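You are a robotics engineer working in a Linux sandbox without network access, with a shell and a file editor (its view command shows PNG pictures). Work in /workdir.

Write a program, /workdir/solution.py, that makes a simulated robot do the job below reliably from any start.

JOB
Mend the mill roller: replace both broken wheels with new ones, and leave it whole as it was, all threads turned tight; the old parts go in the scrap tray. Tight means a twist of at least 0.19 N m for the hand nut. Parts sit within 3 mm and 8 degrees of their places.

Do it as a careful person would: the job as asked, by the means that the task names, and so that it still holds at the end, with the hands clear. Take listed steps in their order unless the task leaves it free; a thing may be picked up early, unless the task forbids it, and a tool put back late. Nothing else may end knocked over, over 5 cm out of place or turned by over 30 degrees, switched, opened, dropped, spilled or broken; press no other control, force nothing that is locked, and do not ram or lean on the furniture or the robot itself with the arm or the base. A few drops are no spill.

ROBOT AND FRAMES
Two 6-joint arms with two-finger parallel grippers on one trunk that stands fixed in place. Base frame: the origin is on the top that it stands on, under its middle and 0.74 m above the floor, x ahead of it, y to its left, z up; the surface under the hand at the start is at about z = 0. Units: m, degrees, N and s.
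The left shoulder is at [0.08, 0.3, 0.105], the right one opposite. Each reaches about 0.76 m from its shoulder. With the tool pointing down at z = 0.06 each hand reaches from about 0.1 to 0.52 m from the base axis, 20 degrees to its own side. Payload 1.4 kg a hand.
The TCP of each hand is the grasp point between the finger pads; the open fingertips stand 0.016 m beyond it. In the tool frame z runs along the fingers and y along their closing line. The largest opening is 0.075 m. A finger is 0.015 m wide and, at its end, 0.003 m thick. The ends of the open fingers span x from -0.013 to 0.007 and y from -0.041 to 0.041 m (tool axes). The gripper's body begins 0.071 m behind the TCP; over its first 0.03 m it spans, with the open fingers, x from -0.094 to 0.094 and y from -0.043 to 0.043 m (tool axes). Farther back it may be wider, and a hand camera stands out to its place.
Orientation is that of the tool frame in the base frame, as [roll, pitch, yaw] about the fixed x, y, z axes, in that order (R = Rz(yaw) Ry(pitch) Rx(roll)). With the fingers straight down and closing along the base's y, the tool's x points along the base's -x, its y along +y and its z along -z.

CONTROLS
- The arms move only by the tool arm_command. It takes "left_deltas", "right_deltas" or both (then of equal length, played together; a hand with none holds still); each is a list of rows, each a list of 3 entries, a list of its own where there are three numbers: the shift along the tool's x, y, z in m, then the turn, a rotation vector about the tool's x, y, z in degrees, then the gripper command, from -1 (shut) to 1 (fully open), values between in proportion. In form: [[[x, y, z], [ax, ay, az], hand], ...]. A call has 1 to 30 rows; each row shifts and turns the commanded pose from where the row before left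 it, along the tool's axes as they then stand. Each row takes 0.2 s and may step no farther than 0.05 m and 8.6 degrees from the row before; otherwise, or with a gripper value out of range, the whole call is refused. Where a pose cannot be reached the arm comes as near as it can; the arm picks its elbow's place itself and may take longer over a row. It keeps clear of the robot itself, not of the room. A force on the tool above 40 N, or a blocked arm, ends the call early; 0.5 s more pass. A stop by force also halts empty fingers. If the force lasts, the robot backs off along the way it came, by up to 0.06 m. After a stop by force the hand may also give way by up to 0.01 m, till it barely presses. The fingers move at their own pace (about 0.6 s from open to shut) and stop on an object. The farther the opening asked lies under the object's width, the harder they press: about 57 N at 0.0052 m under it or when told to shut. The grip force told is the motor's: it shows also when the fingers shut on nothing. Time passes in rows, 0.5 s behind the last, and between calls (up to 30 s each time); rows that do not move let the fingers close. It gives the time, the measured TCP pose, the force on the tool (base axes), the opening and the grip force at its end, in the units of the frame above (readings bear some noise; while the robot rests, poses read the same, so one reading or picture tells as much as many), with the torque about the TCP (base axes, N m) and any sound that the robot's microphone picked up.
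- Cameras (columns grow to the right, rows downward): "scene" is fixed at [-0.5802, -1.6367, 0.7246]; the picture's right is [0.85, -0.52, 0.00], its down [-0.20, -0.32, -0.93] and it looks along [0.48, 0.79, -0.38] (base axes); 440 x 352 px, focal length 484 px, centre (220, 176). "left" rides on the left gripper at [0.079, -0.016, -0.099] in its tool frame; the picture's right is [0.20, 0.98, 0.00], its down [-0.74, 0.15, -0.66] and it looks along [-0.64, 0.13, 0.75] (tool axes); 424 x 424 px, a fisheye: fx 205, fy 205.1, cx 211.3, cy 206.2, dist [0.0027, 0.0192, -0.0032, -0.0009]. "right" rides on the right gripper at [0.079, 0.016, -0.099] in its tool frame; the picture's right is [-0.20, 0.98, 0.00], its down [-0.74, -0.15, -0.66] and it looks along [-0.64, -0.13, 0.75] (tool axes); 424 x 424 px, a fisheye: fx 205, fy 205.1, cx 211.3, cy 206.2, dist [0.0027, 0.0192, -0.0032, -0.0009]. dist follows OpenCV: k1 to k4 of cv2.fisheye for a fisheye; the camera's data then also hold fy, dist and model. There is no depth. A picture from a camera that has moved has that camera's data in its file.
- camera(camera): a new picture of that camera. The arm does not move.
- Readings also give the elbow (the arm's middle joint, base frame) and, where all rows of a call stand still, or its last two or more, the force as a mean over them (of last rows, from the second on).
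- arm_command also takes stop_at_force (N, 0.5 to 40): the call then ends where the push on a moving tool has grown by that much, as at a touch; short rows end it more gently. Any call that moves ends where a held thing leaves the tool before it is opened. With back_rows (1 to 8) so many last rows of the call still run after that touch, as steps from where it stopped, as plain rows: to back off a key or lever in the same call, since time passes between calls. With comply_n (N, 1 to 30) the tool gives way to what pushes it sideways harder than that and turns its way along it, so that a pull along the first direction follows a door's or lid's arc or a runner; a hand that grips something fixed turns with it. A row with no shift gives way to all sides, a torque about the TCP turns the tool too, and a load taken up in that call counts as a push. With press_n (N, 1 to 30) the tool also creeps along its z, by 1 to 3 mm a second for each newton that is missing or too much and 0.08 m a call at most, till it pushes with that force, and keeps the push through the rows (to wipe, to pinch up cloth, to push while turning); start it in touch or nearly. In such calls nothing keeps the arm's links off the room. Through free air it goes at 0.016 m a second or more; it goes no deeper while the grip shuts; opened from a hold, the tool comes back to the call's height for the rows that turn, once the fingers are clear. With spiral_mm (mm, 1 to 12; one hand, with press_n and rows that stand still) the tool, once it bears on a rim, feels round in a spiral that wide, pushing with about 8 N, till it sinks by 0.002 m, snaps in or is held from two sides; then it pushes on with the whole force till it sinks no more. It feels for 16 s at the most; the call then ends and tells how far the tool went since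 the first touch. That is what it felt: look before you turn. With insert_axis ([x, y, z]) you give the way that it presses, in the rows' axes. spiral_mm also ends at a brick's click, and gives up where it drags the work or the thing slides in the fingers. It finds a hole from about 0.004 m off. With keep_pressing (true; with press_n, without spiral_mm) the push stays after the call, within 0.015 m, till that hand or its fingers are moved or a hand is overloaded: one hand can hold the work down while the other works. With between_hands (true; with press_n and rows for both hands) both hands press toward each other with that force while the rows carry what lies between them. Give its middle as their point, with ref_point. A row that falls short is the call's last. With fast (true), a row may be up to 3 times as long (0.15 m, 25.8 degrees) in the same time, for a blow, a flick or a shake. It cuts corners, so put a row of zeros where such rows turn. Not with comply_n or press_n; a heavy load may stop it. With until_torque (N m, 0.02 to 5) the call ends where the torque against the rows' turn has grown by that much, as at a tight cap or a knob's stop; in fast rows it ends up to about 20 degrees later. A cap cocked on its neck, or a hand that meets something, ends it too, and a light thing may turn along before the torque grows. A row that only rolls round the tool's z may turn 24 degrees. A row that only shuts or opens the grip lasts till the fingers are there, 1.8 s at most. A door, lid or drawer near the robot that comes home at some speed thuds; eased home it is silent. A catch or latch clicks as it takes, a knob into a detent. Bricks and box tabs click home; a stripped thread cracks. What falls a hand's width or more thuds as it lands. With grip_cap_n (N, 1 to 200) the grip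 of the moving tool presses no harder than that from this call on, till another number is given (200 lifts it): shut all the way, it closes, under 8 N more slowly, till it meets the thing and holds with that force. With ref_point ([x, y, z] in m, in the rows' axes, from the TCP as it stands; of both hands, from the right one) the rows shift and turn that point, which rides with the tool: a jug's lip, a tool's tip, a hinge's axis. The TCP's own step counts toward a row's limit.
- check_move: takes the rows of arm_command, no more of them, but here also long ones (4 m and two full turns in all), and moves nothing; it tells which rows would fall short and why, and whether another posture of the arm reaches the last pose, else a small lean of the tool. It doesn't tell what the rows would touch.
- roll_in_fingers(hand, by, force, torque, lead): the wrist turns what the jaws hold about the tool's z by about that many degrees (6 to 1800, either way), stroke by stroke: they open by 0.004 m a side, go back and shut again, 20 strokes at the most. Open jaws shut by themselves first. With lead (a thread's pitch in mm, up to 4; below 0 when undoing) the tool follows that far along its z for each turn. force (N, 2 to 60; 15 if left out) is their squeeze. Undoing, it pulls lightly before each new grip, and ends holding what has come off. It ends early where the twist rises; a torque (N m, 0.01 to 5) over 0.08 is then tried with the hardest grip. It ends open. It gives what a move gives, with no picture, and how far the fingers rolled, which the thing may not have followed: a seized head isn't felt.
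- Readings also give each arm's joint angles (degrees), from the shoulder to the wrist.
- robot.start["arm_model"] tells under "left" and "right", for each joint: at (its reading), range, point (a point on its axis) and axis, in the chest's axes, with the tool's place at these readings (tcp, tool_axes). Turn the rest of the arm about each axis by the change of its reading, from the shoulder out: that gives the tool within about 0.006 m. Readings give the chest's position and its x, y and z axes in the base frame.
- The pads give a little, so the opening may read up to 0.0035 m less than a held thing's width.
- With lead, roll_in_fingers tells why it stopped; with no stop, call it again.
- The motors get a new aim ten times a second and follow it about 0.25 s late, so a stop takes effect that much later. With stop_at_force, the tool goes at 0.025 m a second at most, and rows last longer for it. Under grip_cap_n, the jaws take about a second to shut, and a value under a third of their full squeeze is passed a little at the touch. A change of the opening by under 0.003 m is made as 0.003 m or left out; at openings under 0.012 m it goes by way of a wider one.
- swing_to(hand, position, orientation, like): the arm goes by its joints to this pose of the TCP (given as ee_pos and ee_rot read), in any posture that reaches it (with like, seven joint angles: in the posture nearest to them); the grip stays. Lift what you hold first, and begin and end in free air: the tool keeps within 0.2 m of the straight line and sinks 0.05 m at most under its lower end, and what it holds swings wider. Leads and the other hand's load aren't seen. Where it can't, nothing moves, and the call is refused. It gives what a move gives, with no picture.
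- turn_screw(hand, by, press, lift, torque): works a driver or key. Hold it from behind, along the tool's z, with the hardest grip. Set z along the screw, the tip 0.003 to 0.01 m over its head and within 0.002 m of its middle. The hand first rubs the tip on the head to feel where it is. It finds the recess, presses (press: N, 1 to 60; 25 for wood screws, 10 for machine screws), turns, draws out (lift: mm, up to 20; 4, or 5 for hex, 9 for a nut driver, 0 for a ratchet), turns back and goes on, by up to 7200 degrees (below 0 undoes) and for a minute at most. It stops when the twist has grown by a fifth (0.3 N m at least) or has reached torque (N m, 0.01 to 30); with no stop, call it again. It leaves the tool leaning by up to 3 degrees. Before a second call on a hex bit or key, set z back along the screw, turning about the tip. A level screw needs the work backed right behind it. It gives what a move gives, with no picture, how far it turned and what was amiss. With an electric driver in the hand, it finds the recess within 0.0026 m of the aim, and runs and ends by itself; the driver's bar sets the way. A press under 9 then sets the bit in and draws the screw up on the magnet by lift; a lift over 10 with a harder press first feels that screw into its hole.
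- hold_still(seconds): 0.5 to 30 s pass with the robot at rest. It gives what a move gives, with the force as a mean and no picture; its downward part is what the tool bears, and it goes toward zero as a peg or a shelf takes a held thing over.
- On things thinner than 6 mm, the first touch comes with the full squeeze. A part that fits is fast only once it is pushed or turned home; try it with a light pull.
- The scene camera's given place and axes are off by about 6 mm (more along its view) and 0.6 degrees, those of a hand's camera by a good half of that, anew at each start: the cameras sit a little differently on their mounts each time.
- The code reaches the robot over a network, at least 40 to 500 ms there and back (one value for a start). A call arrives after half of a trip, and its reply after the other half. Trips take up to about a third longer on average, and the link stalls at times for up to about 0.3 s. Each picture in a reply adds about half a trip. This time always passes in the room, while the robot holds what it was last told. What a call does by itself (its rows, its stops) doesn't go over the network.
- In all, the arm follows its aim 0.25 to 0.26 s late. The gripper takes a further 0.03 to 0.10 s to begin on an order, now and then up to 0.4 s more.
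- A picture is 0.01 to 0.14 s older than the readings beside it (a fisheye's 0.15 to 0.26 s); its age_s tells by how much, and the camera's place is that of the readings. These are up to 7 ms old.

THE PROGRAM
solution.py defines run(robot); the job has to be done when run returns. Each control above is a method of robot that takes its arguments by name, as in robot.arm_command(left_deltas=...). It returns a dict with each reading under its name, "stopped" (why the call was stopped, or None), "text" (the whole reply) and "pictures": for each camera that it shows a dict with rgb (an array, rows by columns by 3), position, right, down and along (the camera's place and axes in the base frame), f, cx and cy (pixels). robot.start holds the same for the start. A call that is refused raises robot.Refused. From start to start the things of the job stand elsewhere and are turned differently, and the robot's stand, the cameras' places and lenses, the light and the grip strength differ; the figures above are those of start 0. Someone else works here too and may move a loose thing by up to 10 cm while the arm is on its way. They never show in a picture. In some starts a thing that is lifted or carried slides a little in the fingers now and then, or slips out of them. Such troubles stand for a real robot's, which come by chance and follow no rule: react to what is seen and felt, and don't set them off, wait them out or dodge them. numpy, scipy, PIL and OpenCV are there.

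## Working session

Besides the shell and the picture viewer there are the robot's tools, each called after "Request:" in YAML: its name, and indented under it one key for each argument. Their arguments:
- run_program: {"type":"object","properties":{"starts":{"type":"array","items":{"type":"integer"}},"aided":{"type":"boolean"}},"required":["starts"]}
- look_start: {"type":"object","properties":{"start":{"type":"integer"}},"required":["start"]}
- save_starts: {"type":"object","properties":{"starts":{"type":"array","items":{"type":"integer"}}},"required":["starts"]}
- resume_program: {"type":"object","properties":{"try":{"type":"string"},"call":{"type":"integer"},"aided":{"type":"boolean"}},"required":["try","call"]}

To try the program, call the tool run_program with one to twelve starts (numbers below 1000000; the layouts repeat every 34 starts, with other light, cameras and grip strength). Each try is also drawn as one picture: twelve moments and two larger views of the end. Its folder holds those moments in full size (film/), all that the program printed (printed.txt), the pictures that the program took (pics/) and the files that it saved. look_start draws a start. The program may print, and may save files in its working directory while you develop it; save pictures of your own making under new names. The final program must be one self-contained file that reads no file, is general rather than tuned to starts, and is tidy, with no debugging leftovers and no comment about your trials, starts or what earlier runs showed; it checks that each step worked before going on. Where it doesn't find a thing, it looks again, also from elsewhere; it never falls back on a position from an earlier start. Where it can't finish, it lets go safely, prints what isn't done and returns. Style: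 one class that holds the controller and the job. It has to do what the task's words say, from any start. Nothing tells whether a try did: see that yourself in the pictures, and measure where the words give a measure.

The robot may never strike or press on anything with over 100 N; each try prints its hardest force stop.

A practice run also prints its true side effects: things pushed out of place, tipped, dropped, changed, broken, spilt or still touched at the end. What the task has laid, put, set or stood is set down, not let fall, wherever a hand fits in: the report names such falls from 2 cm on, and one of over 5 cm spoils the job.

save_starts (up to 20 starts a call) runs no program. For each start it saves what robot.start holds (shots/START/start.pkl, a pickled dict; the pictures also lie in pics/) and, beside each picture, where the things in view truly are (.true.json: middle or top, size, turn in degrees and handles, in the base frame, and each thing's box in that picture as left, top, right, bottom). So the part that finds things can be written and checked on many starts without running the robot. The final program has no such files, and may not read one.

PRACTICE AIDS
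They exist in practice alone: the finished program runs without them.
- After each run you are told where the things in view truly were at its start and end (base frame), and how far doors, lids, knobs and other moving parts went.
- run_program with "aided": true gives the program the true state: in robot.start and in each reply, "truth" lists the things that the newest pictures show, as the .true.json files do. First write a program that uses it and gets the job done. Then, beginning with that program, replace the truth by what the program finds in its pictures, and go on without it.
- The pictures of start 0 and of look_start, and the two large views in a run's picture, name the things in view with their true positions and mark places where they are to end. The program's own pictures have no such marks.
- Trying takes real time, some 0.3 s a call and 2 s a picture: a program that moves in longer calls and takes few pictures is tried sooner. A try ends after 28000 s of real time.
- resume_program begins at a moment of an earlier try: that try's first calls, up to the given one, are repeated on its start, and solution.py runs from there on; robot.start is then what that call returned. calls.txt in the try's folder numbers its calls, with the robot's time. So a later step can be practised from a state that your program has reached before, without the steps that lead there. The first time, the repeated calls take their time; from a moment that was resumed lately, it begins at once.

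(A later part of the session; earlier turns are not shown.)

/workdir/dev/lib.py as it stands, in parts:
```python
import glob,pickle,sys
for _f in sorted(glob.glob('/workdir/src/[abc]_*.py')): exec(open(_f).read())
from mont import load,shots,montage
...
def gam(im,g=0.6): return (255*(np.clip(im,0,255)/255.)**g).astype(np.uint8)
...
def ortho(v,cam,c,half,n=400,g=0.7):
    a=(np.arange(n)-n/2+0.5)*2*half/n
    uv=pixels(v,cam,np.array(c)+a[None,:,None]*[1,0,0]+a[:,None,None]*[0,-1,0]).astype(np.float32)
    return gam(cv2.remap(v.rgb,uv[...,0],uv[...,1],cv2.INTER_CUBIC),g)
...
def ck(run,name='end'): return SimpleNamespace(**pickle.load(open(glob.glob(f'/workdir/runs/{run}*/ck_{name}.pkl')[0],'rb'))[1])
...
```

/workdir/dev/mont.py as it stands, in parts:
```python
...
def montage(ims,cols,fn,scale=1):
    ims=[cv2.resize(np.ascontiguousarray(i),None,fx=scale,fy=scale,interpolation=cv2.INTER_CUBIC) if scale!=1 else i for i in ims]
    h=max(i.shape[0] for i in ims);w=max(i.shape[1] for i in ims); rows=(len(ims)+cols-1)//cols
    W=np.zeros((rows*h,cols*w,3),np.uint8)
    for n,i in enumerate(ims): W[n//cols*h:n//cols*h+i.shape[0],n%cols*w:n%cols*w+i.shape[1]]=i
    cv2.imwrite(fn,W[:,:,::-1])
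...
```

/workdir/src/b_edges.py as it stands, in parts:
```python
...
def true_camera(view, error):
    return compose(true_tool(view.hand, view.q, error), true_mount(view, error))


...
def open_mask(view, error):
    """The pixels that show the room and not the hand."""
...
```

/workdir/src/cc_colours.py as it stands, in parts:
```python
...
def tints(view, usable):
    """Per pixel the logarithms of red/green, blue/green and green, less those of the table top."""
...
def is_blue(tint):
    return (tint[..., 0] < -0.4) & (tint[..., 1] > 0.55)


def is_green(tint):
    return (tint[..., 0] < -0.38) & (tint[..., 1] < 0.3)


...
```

Request:
run_program:
  starts: [0,2,41,12,25,32,17,18]

```text
start 0: the program ran to its end; ended at 52 s after 43 calls; force stops 0; side effects: none; picture: runs/018_start0/film.png
truly, at the start (base frame, m): crusher wheel middle [0.225, -0.2, 0.034], turned -90.0 degrees; crusher wheel middle [0.225, -0.2, 0.061], turned -90.0 degrees; crusher wheel middle [0.328, -0.011, 0.009], turned 100.0 degrees; crusher wheel middle [0.242, -0.338, 0.009], turned 6.0 degrees; broken wheel middle [0.225, -0.2, 0.088], turned -90.0 degrees; broken wheel middle [0.225, -0.2, 0.115], turned -90.0 degrees; apple mill hopper middle [0.5, 0.24, 0.072], turned -82.0 degrees; leaflet middle [0.425, -0.56, 0.133], turned -101.0 degrees; scrap tray middle [0.19, -0.5, 0.015], turned -90.0 degrees
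truly, at the end (base frame, m): crusher wheel middle [0.225, -0.2, 0.034], turned -90.0 degrees; spacer middle [0.225, -0.2, 0.048], turned -90.0 degrees; crusher wheel middle [0.225, -0.2, 0.061], turned -90.0 degrees; spacer middle [0.225, -0.2, 0.075], turned -90.0 degrees; crusher wheel middle [0.328, -0.011, 0.009], turned 100.0 degrees; spacer middle [0.225, -0.2, 0.101], turned -90.0 degrees; crusher wheel middle [0.242, -0.338, 0.009], turned 6.0 degrees; spacer middle [0.225, -0.2, 0.128], turned -90.0 degrees; drive gear middle [0.225, -0.2, 0.141], turned -90.0 degrees; hand nut middle [0.223, -0.2, 0.163], turned -90.0 degrees; broken wheel middle [0.225, -0.2, 0.088], turned -90.0 degrees; broken wheel middle [0.225, -0.2, 0.115], turned -90.0 degrees; scrap top [0.19, -0.5, 0.004], turned -90.0 degrees; scrap tray middle [0.19, -0.5, 0.015], turned -90.0 degrees; leaflet middle [0.425, -0.56, 0.133], turned -101.0 degrees
right [ 0.22 -0.22  0.  ] 3
[]
ck end 43

start 2: the program crashed; ended at 29 s after 18 calls; force stops 0; side effects: none; picture: runs/018_start2/film.png
truly, at the start (base frame, m): crusher wheel middle [0.194, 0.159, 0.034], turned 45.0 degrees; crusher wheel middle [0.194, 0.159, 0.061], turned 45.0 degrees; crusher wheel middle [0.093, 0.054, 0.009], turned -16.0 degrees; crusher wheel middle [0.235, -0.048, 0.009], turned 17.0 degrees; drive gear middle [0.194, 0.159, 0.141], turned 45.0 degrees; hand nut middle [0.196, 0.158, 0.163], turned 45.0 degrees; broken wheel middle [0.194, 0.159, 0.088], turned 45.0 degrees; broken wheel middle [0.194, 0.159, 0.115], turned 45.0 degrees; scrap top [0.431, 0.346, 0.004], turned 45.0 degrees; scrap tray middle [0.431, 0.346, 0.015], turned 45.0 degrees; leaflet middle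 [0.248, 0.577, 0.133], turned 30.0 degrees
truly, at the end (base frame, m): crusher wheel middle [0.194, 0.159, 0.034], turned 45.0 degrees; crusher wheel middle [0.194, 0.159, 0.061], turned 45.0 degrees; crusher wheel middle [0.093, 0.054, 0.009], turned -16.0 degrees; crusher wheel middle [0.235, -0.048, 0.009], turned 17.0 degrees; drive gear middle [0.194, 0.159, 0.141], turned 45.0 degrees; hand nut middle [0.196, 0.158, 0.163], turned 45.0 degrees; broken wheel middle [0.194, 0.159, 0.088], turned 45.0 degrees; broken wheel middle [0.194, 0.159, 0.115], turned 45.0 degrees; scrap top [0.431, 0.346, 0.004], turned 45.0 degrees; leaflet middle [0.248, 0.577, 0.133], turned 30.0 degrees; scrap tray middle [0.431, 0.346, 0.015], turned 45.0 degrees
ck end 18
Traceback (most recent call last):
  File "solution.py", line 726, in run
    job.raise_arms(); job.find_roller()
                      ~~~~~~~~~~~~~~~^^
  File "solution.py", line 659, in find_roller
    raise RuntimeError("the roller was not found")
RuntimeError: the roller was not found

start 41: the program ran to its end; ended at 57 s after 45 calls; force stops 0; side effects: none; picture: runs/018_start41/film.png
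truly, at the start (base frame, m): crusher wheel middle [0.125, -0.2, 0.034], turned -90.0 degrees; crusher wheel middle [0.125, -0.2, 0.061], turned -90.0 degrees; crusher wheel middle [0.174, 0.209, 0.009], turned -49.0 degrees; crusher wheel middle [0.069, -0.078, 0.009], turned 1.0 degrees; drive gear middle [0.125, -0.2, 0.141], turned -90.0 degrees; hand nut middle [0.123, -0.2, 0.163], turned -90.0 degrees; broken wheel middle [0.125, -0.2, 0.088], turned -90.0 degrees; broken wheel middle [0.125, -0.2, 0.115], turned -90.0 degrees; scrap top [0.09, -0.5, 0.004], turned -90.0 degrees; apple mill hopper middle [0.398, 0.24, 0.072], turned -82.0 degrees; leaflet middle [0.336, -0.543, 0.133], turned -76.0 degrees; scrap tray middle [0.09, -0.5, 0.015], turned -90.0 degrees
truly, at the end (base frame, m): crusher wheel middle [0.125, -0.2, 0.034], turned -90.0 degrees; crusher wheel middle [0.125, -0.2, 0.061], turned -90.0 degrees; crusher wheel middle [0.174, 0.209, 0.009], turned -49.0 degrees; crusher wheel middle [0.069, -0.078, 0.009], turned 1.0 degrees; drive gear middle [0.125, -0.2, 0.141], turned -90.0 degrees; hand nut middle [0.123, -0.2, 0.163], turned -90.0 degrees; broken wheel middle [0.125, -0.2, 0.088], turned -90.0 degrees; broken wheel middle [0.125, -0.2, 0.115], turned -90.0 degrees; scrap top [0.065, -0.515, 0.004], turned -79.0 degrees; scrap tray middle [0.065, -0.515, 0.015], turned -79.0 degrees; leaflet middle [0.289, -0.577, 0.133], turned -64.0 degrees; apple mill hopper middle [0.398, 0.24, 0.072], turned -82.0 degrees
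right [ 0.12 -0.21  0.  ] 4
[]
ck end 45

start 12: the program ran to its end; ended at 45 s after 39 calls; force stops 0; side effects: none; picture: runs/018_start12/film.png
truly, at the start (base frame, m): crusher wheel middle [0.407, 0.015, 0.009], turned 116.0 degrees; crusher wheel middle [0.263, 0.073, 0.009], turned 9.0 degrees; scrap top [0.19, -0.45, 0.004], turned -90.0 degrees; leaflet middle [0.5, -0.28, 0.133], turned -93.0 degrees; apple mill hopper middle [0.5, 0.29, 0.072], turned -82.0 degrees; scrap tray middle [0.19, -0.45, 0.015], turned -90.0 degrees
truly, at the end (base frame, m): crusher wheel middle [0.407, 0.015, 0.009], turned 116.0 degrees; crusher wheel middle [0.263, 0.073, 0.009], turned 9.0 degrees; scrap top [0.19, -0.45, 0.004], turned -90.0 degrees; scrap tray middle [0.19, -0.45, 0.015], turned -90.0 degrees
right [ 0.2  -0.18  0.  ] 1
[]
ck end 39

start 25: the program ran to its end; ended at 51 s after 43 calls; force stops 0; side effects: none; picture: runs/018_start25/film.png
truly, at the start (base frame, m): crusher wheel middle [0.225, -0.2, 0.034], turned -90.0 degrees; crusher wheel middle [0.225, -0.2, 0.061], turned -90.0 degrees; crusher wheel middle [0.186, -0.027, 0.009], turned -81.0 degrees; crusher wheel middle [0.266, 0.192, 0.009], turned -172.0 degrees; drive gear middle [0.225, -0.2, 0.141], turned -90.0 degrees; hand nut middle [0.223, -0.2, 0.163], turned -90.0 degrees; broken wheel middle [0.225, -0.2, 0.088], turned -90.0 degrees; broken wheel middle [0.225, -0.2, 0.115], turned -90.0 degrees; scrap top [0.19, -0.5, 0.004], turned -90.0 degrees; apple mill hopper middle [0.5, 0.24, 0.072], turned -82.0 degrees; leaflet middle [0.409, -0.495, 0.133], turned -93.0 degrees; scrap tray middle [0.19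, -0.5, 0.015], turned -90.0 degrees
truly, at the end (base frame, m): crusher wheel middle [0.225, -0.2, 0.034], turned -90.0 degrees; spacer middle [0.225, -0.2, 0.048], turned -90.0 degrees; crusher wheel middle [0.225, -0.2, 0.061], turned -90.0 degrees; spacer middle [0.225, -0.2, 0.075], turned -90.0 degrees; crusher wheel middle [0.186, -0.027, 0.009], turned -81.0 degrees; spacer middle [0.225, -0.2, 0.101], turned -90.0 degrees; crusher wheel middle [0.266, 0.192, 0.009], turned -172.0 degrees; spacer middle [0.225, -0.2, 0.128], turned -90.0 degrees; drive gear middle [0.225, -0.2, 0.141], turned -90.0 degrees; hand nut middle [0.223, -0.2, 0.163], turned -90.0 degrees; broken wheel middle [0.225, -0.2, 0.088], turned -90.0 degrees; broken wheel middle [0.225, -0.2, 0.115], turned -90.0 degrees; scrap top [0.19, -0.5, 0.004], turned -90.0 degrees; scrap tray middle [0.19, -0.5, 0.015], turned -90.0 degrees; leaflet middle [0.409, -0.495, 0.133], turned -93.0 degrees
right [ 0.21 -0.22  0.  ] 3
[]
ck end 43

start 32: the program ran to its end; ended at 57 s after 39 calls; force stops 0; side effects: none; picture: runs/018_start32/film.png
truly, at the start (base frame, m): crusher wheel middle [0.225, -0.2, 0.034], turned -90.0 degrees; spacer middle [0.225, -0.2, 0.048], turned -90.0 degrees; crusher wheel middle [0.225, -0.2, 0.061], turned -90.0 degrees; spacer middle [0.225, -0.2, 0.075], turned -90.0 degrees; crusher wheel middle [0.147, 0.189, 0.009], turned -65.0 degrees; spacer middle [0.225, -0.2, 0.101], turned -90.0 degrees; crusher wheel middle [0.02, -0.107, 0.009], turned 125.0 degrees; spacer middle [0.225, -0.2, 0.128], turned -90.0 degrees; drive gear middle [0.225, -0.2, 0.141], turned -90.0 degrees; hand nut middle [0.223, -0.2, 0.163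], turned -90.0 degrees; broken wheel middle [0.225, -0.2, 0.088], turned -90.0 degrees; broken wheel middle [0.225, -0.2, 0.115], turned -90.0 degrees; scrap top [0.19, -0.5, 0.004], turned -90.0 degrees; leaflet middle [0.478, -0.354, 0.133], turned -103.0 degrees; apple mill hopper middle [0.5, 0.24, 0.072], turned -82.0 degrees; scrap tray middle [0.19, -0.5, 0.015], turned -90.0 degrees
truly, at the end (base frame, m): crusher wheel middle [0.225, -0.2, 0.034], turned -90.0 degrees; spacer middle [0.225, -0.2, 0.048], turned -90.0 degrees; crusher wheel middle [0.225, -0.2, 0.061], turned -90.0 degrees; spacer middle [0.225, -0.2, 0.075], turned -90.0 degrees; crusher wheel middle [0.147, 0.189, 0.009], turned -65.0 degrees; spacer middle [0.225, -0.2, 0.101], turned -90.0 degrees; crusher wheel middle [0.02, -0.107, 0.009], turned 125.0 degrees; spacer middle [0.225, -0.2, 0.128], turned -90.0 degrees; drive gear middle [0.225, -0.2, 0.141], turned -90.0 degrees; hand nut middle [0.223, -0.2, 0.163], turned -90.0 degrees; broken wheel middle [0.225, -0.2, 0.088], turned -90.0 degrees; broken wheel middle [0.225, -0.2, 0.115], turned -90.0 degrees; scrap top [0.19, -0.5, 0.004], turned -90.0 degrees; scrap tray middle [0.19, -0.5, 0.015], turned -90.0 degrees; leaflet middle [0.478, -0.354, 0.133], turned -103.0 degrees
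right [ 0.22 -0.21  0.  ] 1
[]
ck end 39

start 17: the program crashed; ended at 29 s after 18 calls; force stops 0; side effects: none; picture: runs/018_start17/film.png
truly, at the start (base frame, m): crusher wheel middle [0.194, 0.159, 0.034], turned 45.0 degrees; spacer middle [0.194, 0.159, 0.048], turned 45.0 degrees; crusher wheel middle [0.194, 0.159, 0.061], turned 45.0 degrees; spacer middle [0.194, 0.159, 0.075], turned 45.0 degrees; crusher wheel middle [0.169, -0.071, 0.009], turned -46.0 degrees; spacer middle [0.194, 0.159, 0.101], turned 45.0 degrees; crusher wheel middle [0.277, 0.035, 0.009], turned 134.0 degrees; spacer middle [0.194, 0.159, 0.128], turned 45.0 degrees; drive gear middle [0.194, 0.159, 0.141], turned 45.0 degrees; hand nut middle [0.196, 0.158, 0.163], turned 45.0 degrees; broken wheel middle [0.194, 0.159, 0.088], turned 45.0 degrees; broken wheel middle [0.194, 0.159, 0.115], turned 45.0 degrees; scrap top [0.431, 0.346, 0.004], turned 45.0 degrees; scrap tray middle [0.431, 0.346, 0.015], turned 45.0 degrees; leaflet middle [0.247, 0.558, 0.133], turned 29.0 degrees
truly, at the end (base frame, m): crusher wheel middle [0.194, 0.159, 0.034], turned 45.0 degrees; spacer middle [0.194, 0.159, 0.048], turned 45.0 degrees; crusher wheel middle [0.194, 0.159, 0.061], turned 45.0 degrees; spacer middle [0.194, 0.159, 0.075], turned 45.0 degrees; crusher wheel middle [0.169, -0.071, 0.009], turned -46.0 degrees; spacer middle [0.194, 0.159, 0.101], turned 45.0 degrees; spacer middle [0.194, 0.159, 0.128], turned 45.0 degrees; drive gear middle [0.194, 0.159, 0.141], turned 45.0 degrees; hand nut middle [0.196, 0.158, 0.163], turned 45.0 degrees; broken wheel middle [0.194, 0.159, 0.088], turned 45.0 degrees; broken wheel middle [0.194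, 0.159, 0.115], turned 45.0 degrees; scrap top [0.431, 0.346, 0.004], turned 45.0 degrees; leaflet middle [0.247, 0.558, 0.133], turned 29.0 degrees; scrap tray middle [0.431, 0.346, 0.015], turned 45.0 degrees
ck end 18
Traceback (most recent call last):
  File "solution.py", line 726, in run
    job.raise_arms(); job.find_roller()
                      ~~~~~~~~~~~~~~~^^
  File "solution.py", line 659, in find_roller
    raise RuntimeError("the roller was not found")
RuntimeError: the roller was not found

start 18: the program ran to its end; ended at 49 s after 39 calls; force stops 0; side effects: none; picture: runs/018_start18/film.png
truly, at the start (base frame, m): crusher wheel middle [0.225, -0.2, 0.034], turned -90.0 degrees; spacer middle [0.225, -0.2, 0.048], turned -90.0 degrees; crusher wheel middle [0.225, -0.2, 0.061], turned -90.0 degrees; spacer middle [0.225, -0.2, 0.075], turned -90.0 degrees; crusher wheel middle [0.134, -0.204, 0.009], turned -57.0 degrees; spacer middle [0.225, -0.2, 0.101], turned -90.0 degrees; crusher wheel middle [0.27, -0.032, 0.009], turned 5.0 degrees; spacer middle [0.225, -0.2, 0.128], turned -90.0 degrees; drive gear middle [0.225, -0.2, 0.141], turned -90.0 degrees; hand nut middle [0.223, -0.2, 0.163], turned -90.0 degrees; broken wheel middle [0.225, -0.2, 0.088], turned -90.0 degrees; broken wheel middle [0.225, -0.2, 0.115], turned -90.0 degrees; scrap top [0.19, -0.5, 0.004], turned -90.0 degrees; apple mill hopper middle [0.5, 0.24, 0.072], turned -82.0 degrees; leaflet middle [0.422, -0.556, 0.133], turned -75.0 degrees; scrap tray middle [0.19, -0.5, 0.015], turned -90.0 degrees
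truly, at the end (base frame, m): crusher wheel middle [0.225, -0.2, 0.034], turned -90.0 degrees; spacer middle [0.225, -0.2, 0.048], turned -90.0 degrees; crusher wheel middle [0.225, -0.2, 0.061], turned -90.0 degrees; spacer middle [0.225, -0.2, 0.075], turned -90.0 degrees; crusher wheel middle [0.134, -0.204, 0.009], turned -57.0 degrees; spacer middle [0.225, -0.2, 0.101], turned -90.0 degrees; crusher wheel middle [0.27, -0.032, 0.009], turned 5.0 degrees; spacer middle [0.225, -0.2, 0.128], turned -90.0 degrees; drive gear middle [0.225, -0.2, 0.141], turned -90.0 degrees; hand nut middle [0.223, -0.2, 0.163], turned -90.0 degrees; broken wheel middle [0.225, -0.2, 0.088], turned -90.0 degrees; broken wheel middle [0.225, -0.2, 0.115], turned -90.0 degrees; scrap top [0.165, -0.513, 0.004], turned -78.0 degrees; scrap tray middle [0.165, -0.513, 0.015], turned -78.0 degrees; leaflet middle [0.391, -0.522, 0.133], turned -57.0 degrees
right [ 0.21 -0.21  0.  ] 1
[]
ck end 39
```

```bash
cd /workdir/dev && sed -i "s#src/\[abc\]_\*.py#src/[abcd]*_*.py#" lib.py && python3 -c "
from lib import *
ims=[]
for r in ('018_start2','018_start17','018_start0'):
    J=ck(r)
    for v,k,f in J.seen[:4]:
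        print(r,v.hand,[(a[:2].round(2),round(b*1e4,1)) for a,b in k],[(a[:2].round(2),round(b*1e4,1)) for a,b in f])
        u=open_mask(v,np.zeros(21)); t=tints(v,u); im=gam(v.rgb,.7); im[~u]//=2; im[is_green(t)]=(0,255,0); im[is_blue(t)]=(0,255,255); ims.append(im)
montage(ims,4,'../pics/a.png',0.85)
"
```

```text
018_start2 right [] [(array([0.19, 0.15]), 5.7)]
018_start2 left [(array([0.18, 0.17]), 13.7)] [(array([0.17, 0.19]), 2.2), (array([0.15, 0.17]), 0.5)]
018_start2 right [] [(array([0.16, 0.13]), 16.2)]
018_start2 left [(array([0.19, 0.18]), 0.5), (array([0.19, 0.2 ]), 0.9), (array([0.17, 0.18]), 0.9), (array([0.17, 0.2 ]), 5.4)] [(array([0.15, 0.2 ]), 0.7)]
018_start17 right [] [(array([0.38, 0.53]), 14.4), (array([0.19, 0.11]), 12.2)]
018_start17 left [(array([0.23, 0.4 ]), 0.3), (array([0.21, 0.17]), 1.2), (array([0.19, 0.16]), 11.6)] [(array([0.18, 0.18]), 6.2)]
018_start17 right [] [(array([0.16, 0.11]), 2.2), (array([0.19, 0.1 ]), 7.3)]
018_start17 left [(array([0.17, 0.16]), 1.0), (array([0.18, 0.18]), 7.6), (array([0.16, 0.19]), 0.2)] [(array([0.16, 0.18]), 0.9)]
018_start0 right [(array([ 0.21, -0.22]), 11.0)] [(array([ 0.2 , -0.25]), 1.3), (array([ 0.19, -0.22]), 3.5)]
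018_start0 left [] [(array([ 0.23, -0.18]), 2.6), (array([ 0.2 , -0.18]), 4.5)]
018_start0 right [(array([ 0.22, -0.22]), 14.7)] [(array([ 0.25, -0.25]), 0.5), (array([ 0.22, -0.23]), 13.2)]
```

View /workdir/pics/a.png

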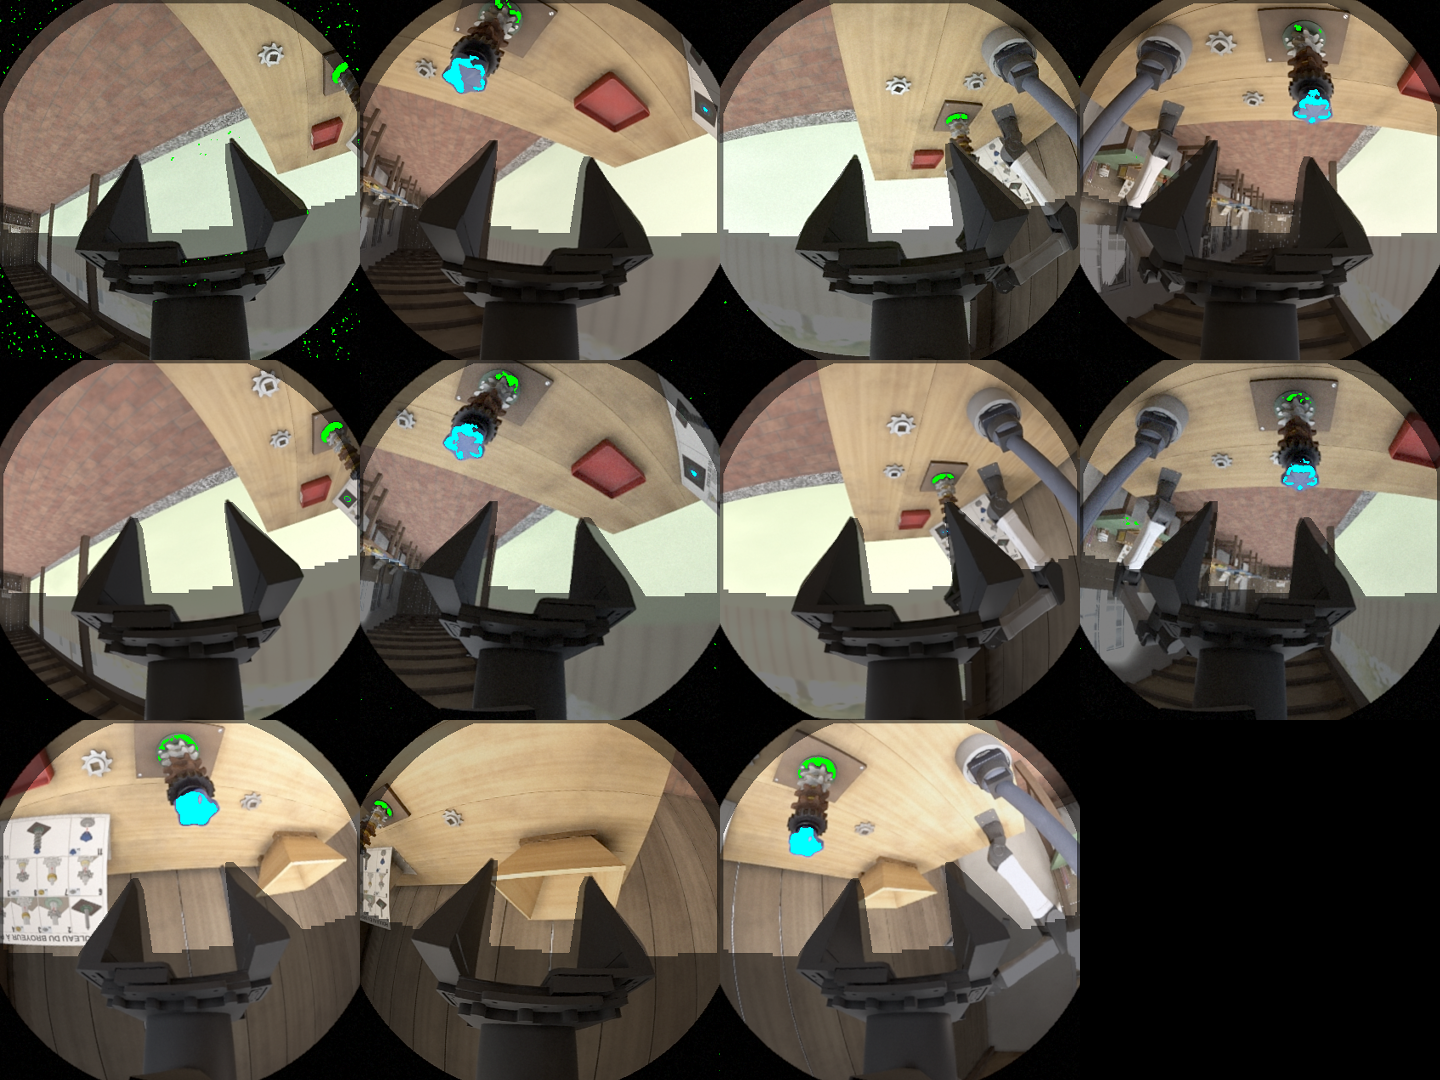

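```bash
cd /workdir/dev && cat > c1.py <<'EOF'
from lib import *
ims=[]
L=[ck('018_start2').seen[3][0],ck('018_start17').seen[1][0],ck('018_start0').more[2],ck('018_start25').more[2],ck('018_start41').more[2],ck('018_start32').more[1]]
if len(sys.argv)>1: L=[ck('018_start%s'%a.split(':')[0]).more[int(a.split(':')[1])] for a in sys.argv[1:]]
for v in L:
    u=open_mask(v,np.zeros(21)); t=tints(v,u)
    ims.append(gam(v.rgb,.8)[:270])
    for k,s in ((0,0.4),(1,0.5)):
        ims.append(cv2.applyColorMap(np.clip(128+t[...,k]/s*128,0,255).astype(np.uint8),cv2.COLORMAP_JET)[:270,:,::-1]*u[:270,:,None])
montage(ims,3,'../pics/a.png',1)
EOF
python3 c1.py
```

```text
(no output)
```

View /workdir/pics/a.png

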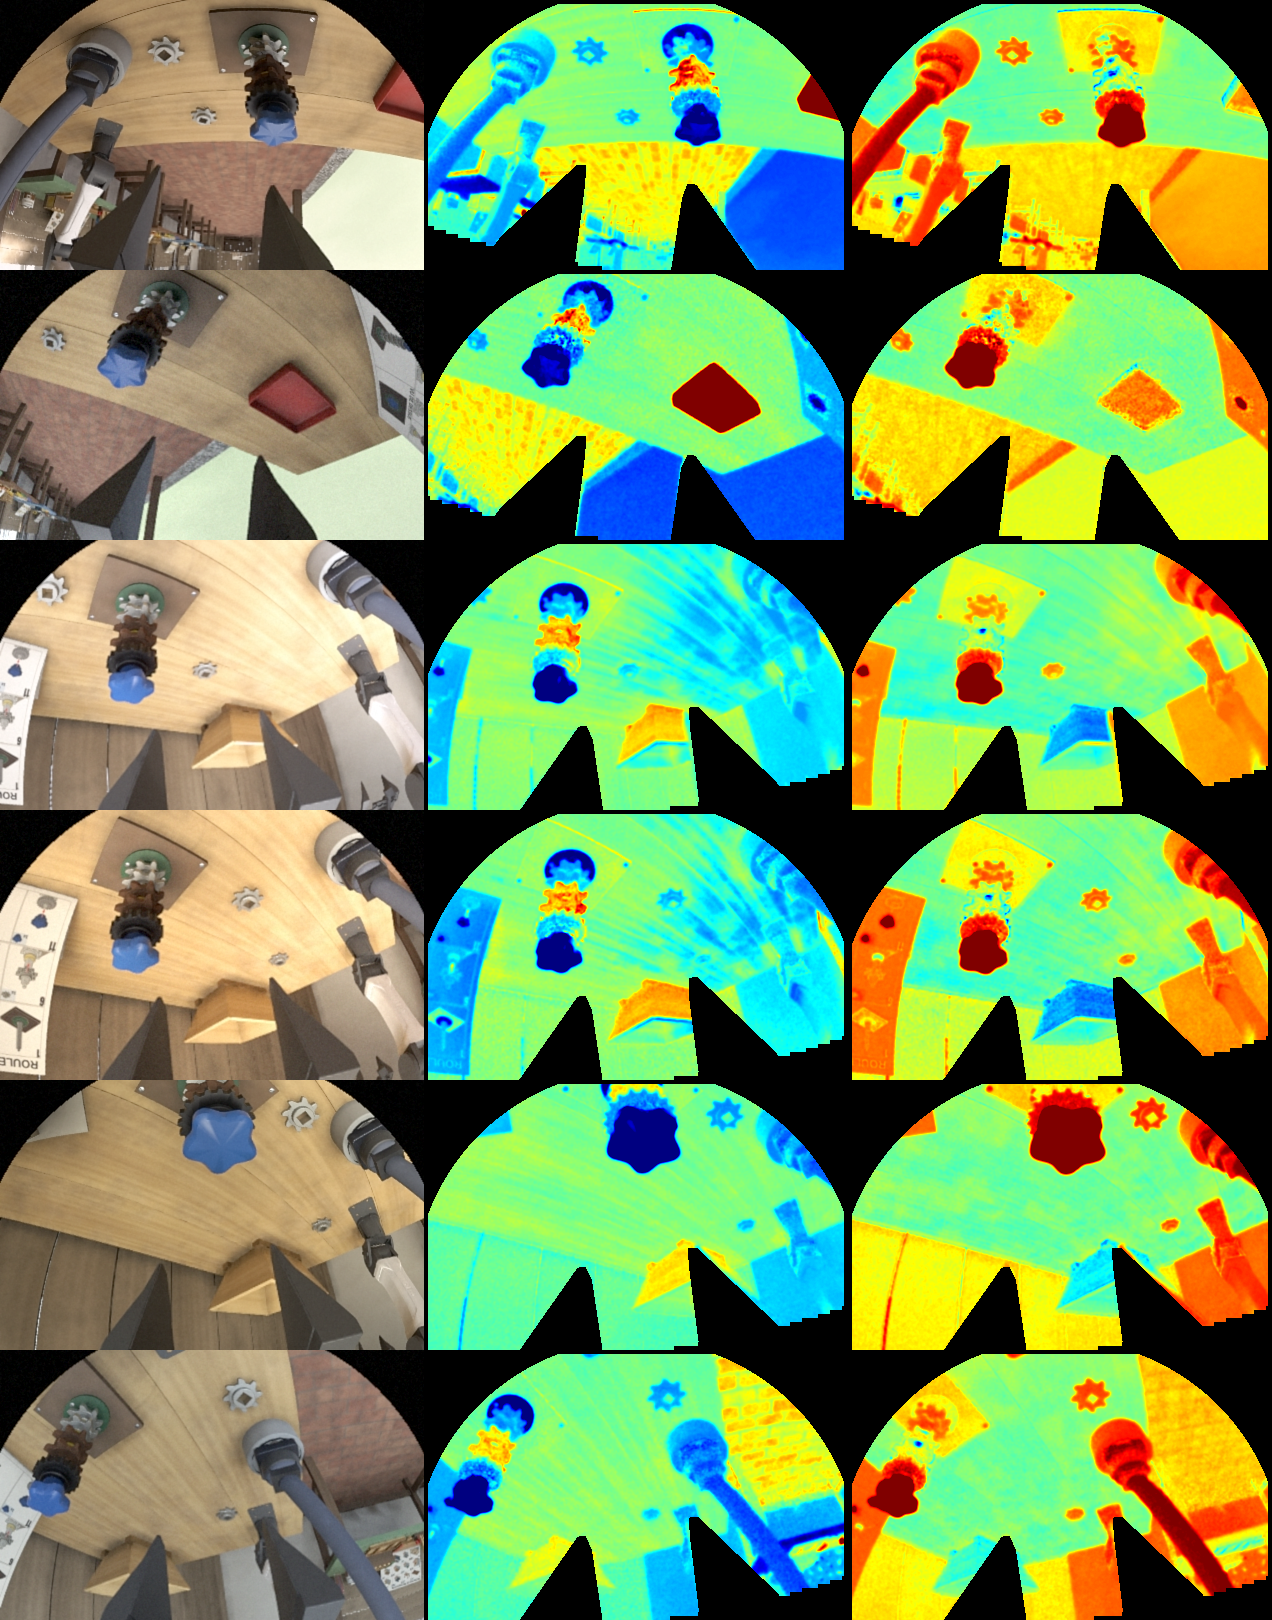

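```bash
cd /workdir/dev && cat > c2.py <<'EOF'
from lib import *
ims=[]
for s in (18,41):
    J=ck('018_start%d'%s); V=[a[0] for a in J.seen if a[0].hand=='right'][:1]+[J.views[i] for i in (0,4,5,6)]+J.more[3:]
    for v in V[:]:
        c=true_camera(v,np.zeros(21)); im=ortho(v,c,[0.25,-0.42,0],0.25,230); ims.append(im)
    ims.append(ims[-1]*0)
montage(ims,5,'../pics/a.png',1)
EOF
python3 c2.py; cat ../runs/018_start18/calls.txt | tail -22 | cut -c1-100
```

```text
18 26.1 s arm_command
19 26.3 s camera
20 28.8 s arm_command
21 29.0 s camera
22 30.9 s arm_command
23 31.1 s camera
24 33.0 s arm_command
25 33.2 s camera
26 36.0 s arm_command
27 36.1 s camera
28 38.0 s arm_command
29 38.2 s camera
30 40.4 s arm_command
31 40.6 s camera
32 42.5 s arm_command
33 42.7 s camera
34 44.9 s arm_command
35 45.1 s camera
36 47.0 s arm_command
37 47.2 s camera
38 49.1 s arm_command
39 49.3 s camera
```

View /workdir/pics/a.png

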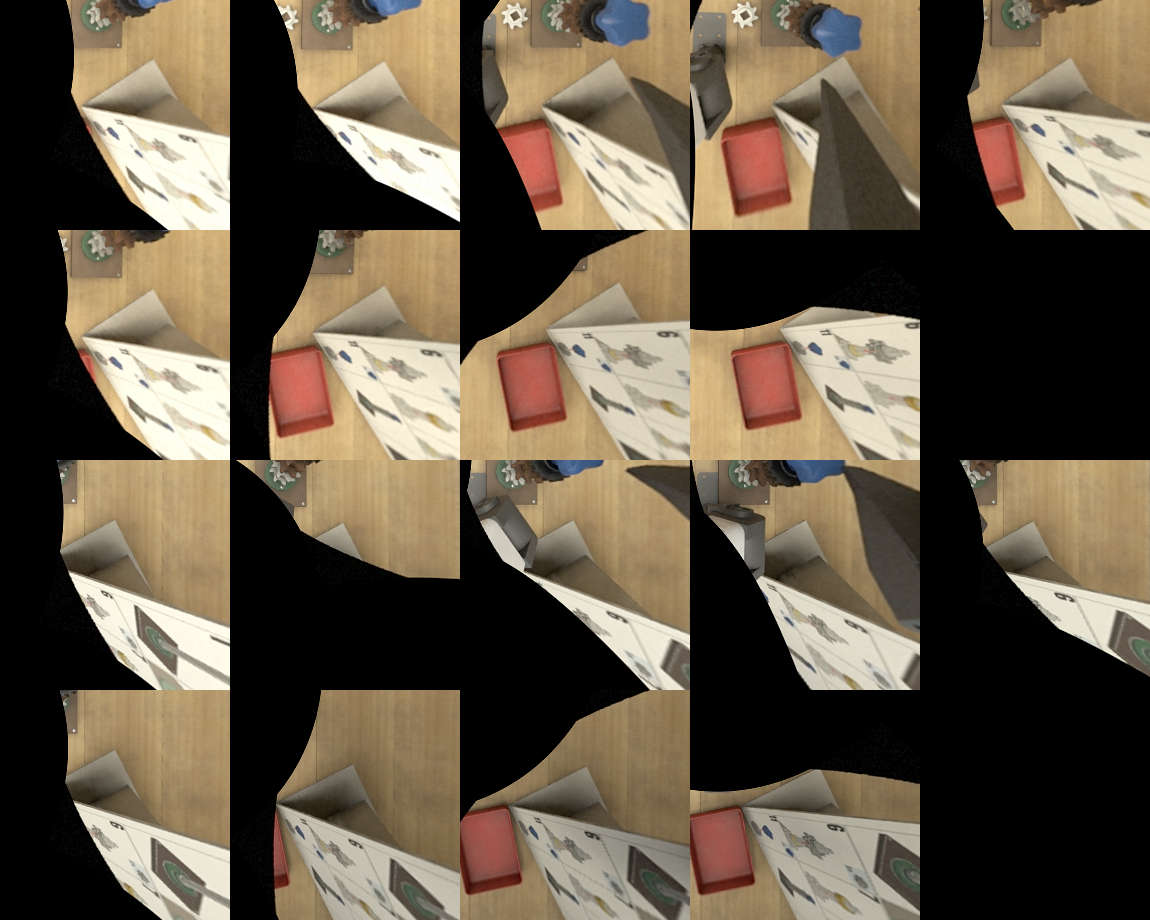

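```bash
cd /workdir/dev && ls ../runs/018_start18/film | head -20; head -8 ../runs/018_start18/calls.txt; python3 -c "
from lib import *
ims=[]
for s in (18,41):
    ims+=[cv2.imread(f'/workdir/shots/{s}/pics/000_right.png')[:,:,::-1]]
    ims+=[cv2.resize(cv2.imread(f)[:,:,::-1],(500,400)) for f in sorted(glob.glob(f'/workdir/runs/018_start{s}/film/*'))[:2]]
montage(ims,3,'../pics/a.png',1)
"
```

```text
00_0s.png
01_7s.png
02_12s.png
03_12s.png
04_18s.png
05_24s.png
06_31s.png
07_36s.png
08_43s.png
09_43s.png
10_49s.png
11_49s.png
1 2.0 s arm_command
2 4.9 s arm_command
3 6.6 s arm_command
4 6.7 s camera
5 8.1 s arm_command
6 10.6 s arm_command
7 11.7 s arm_command
8 13.1 s arm_command
```

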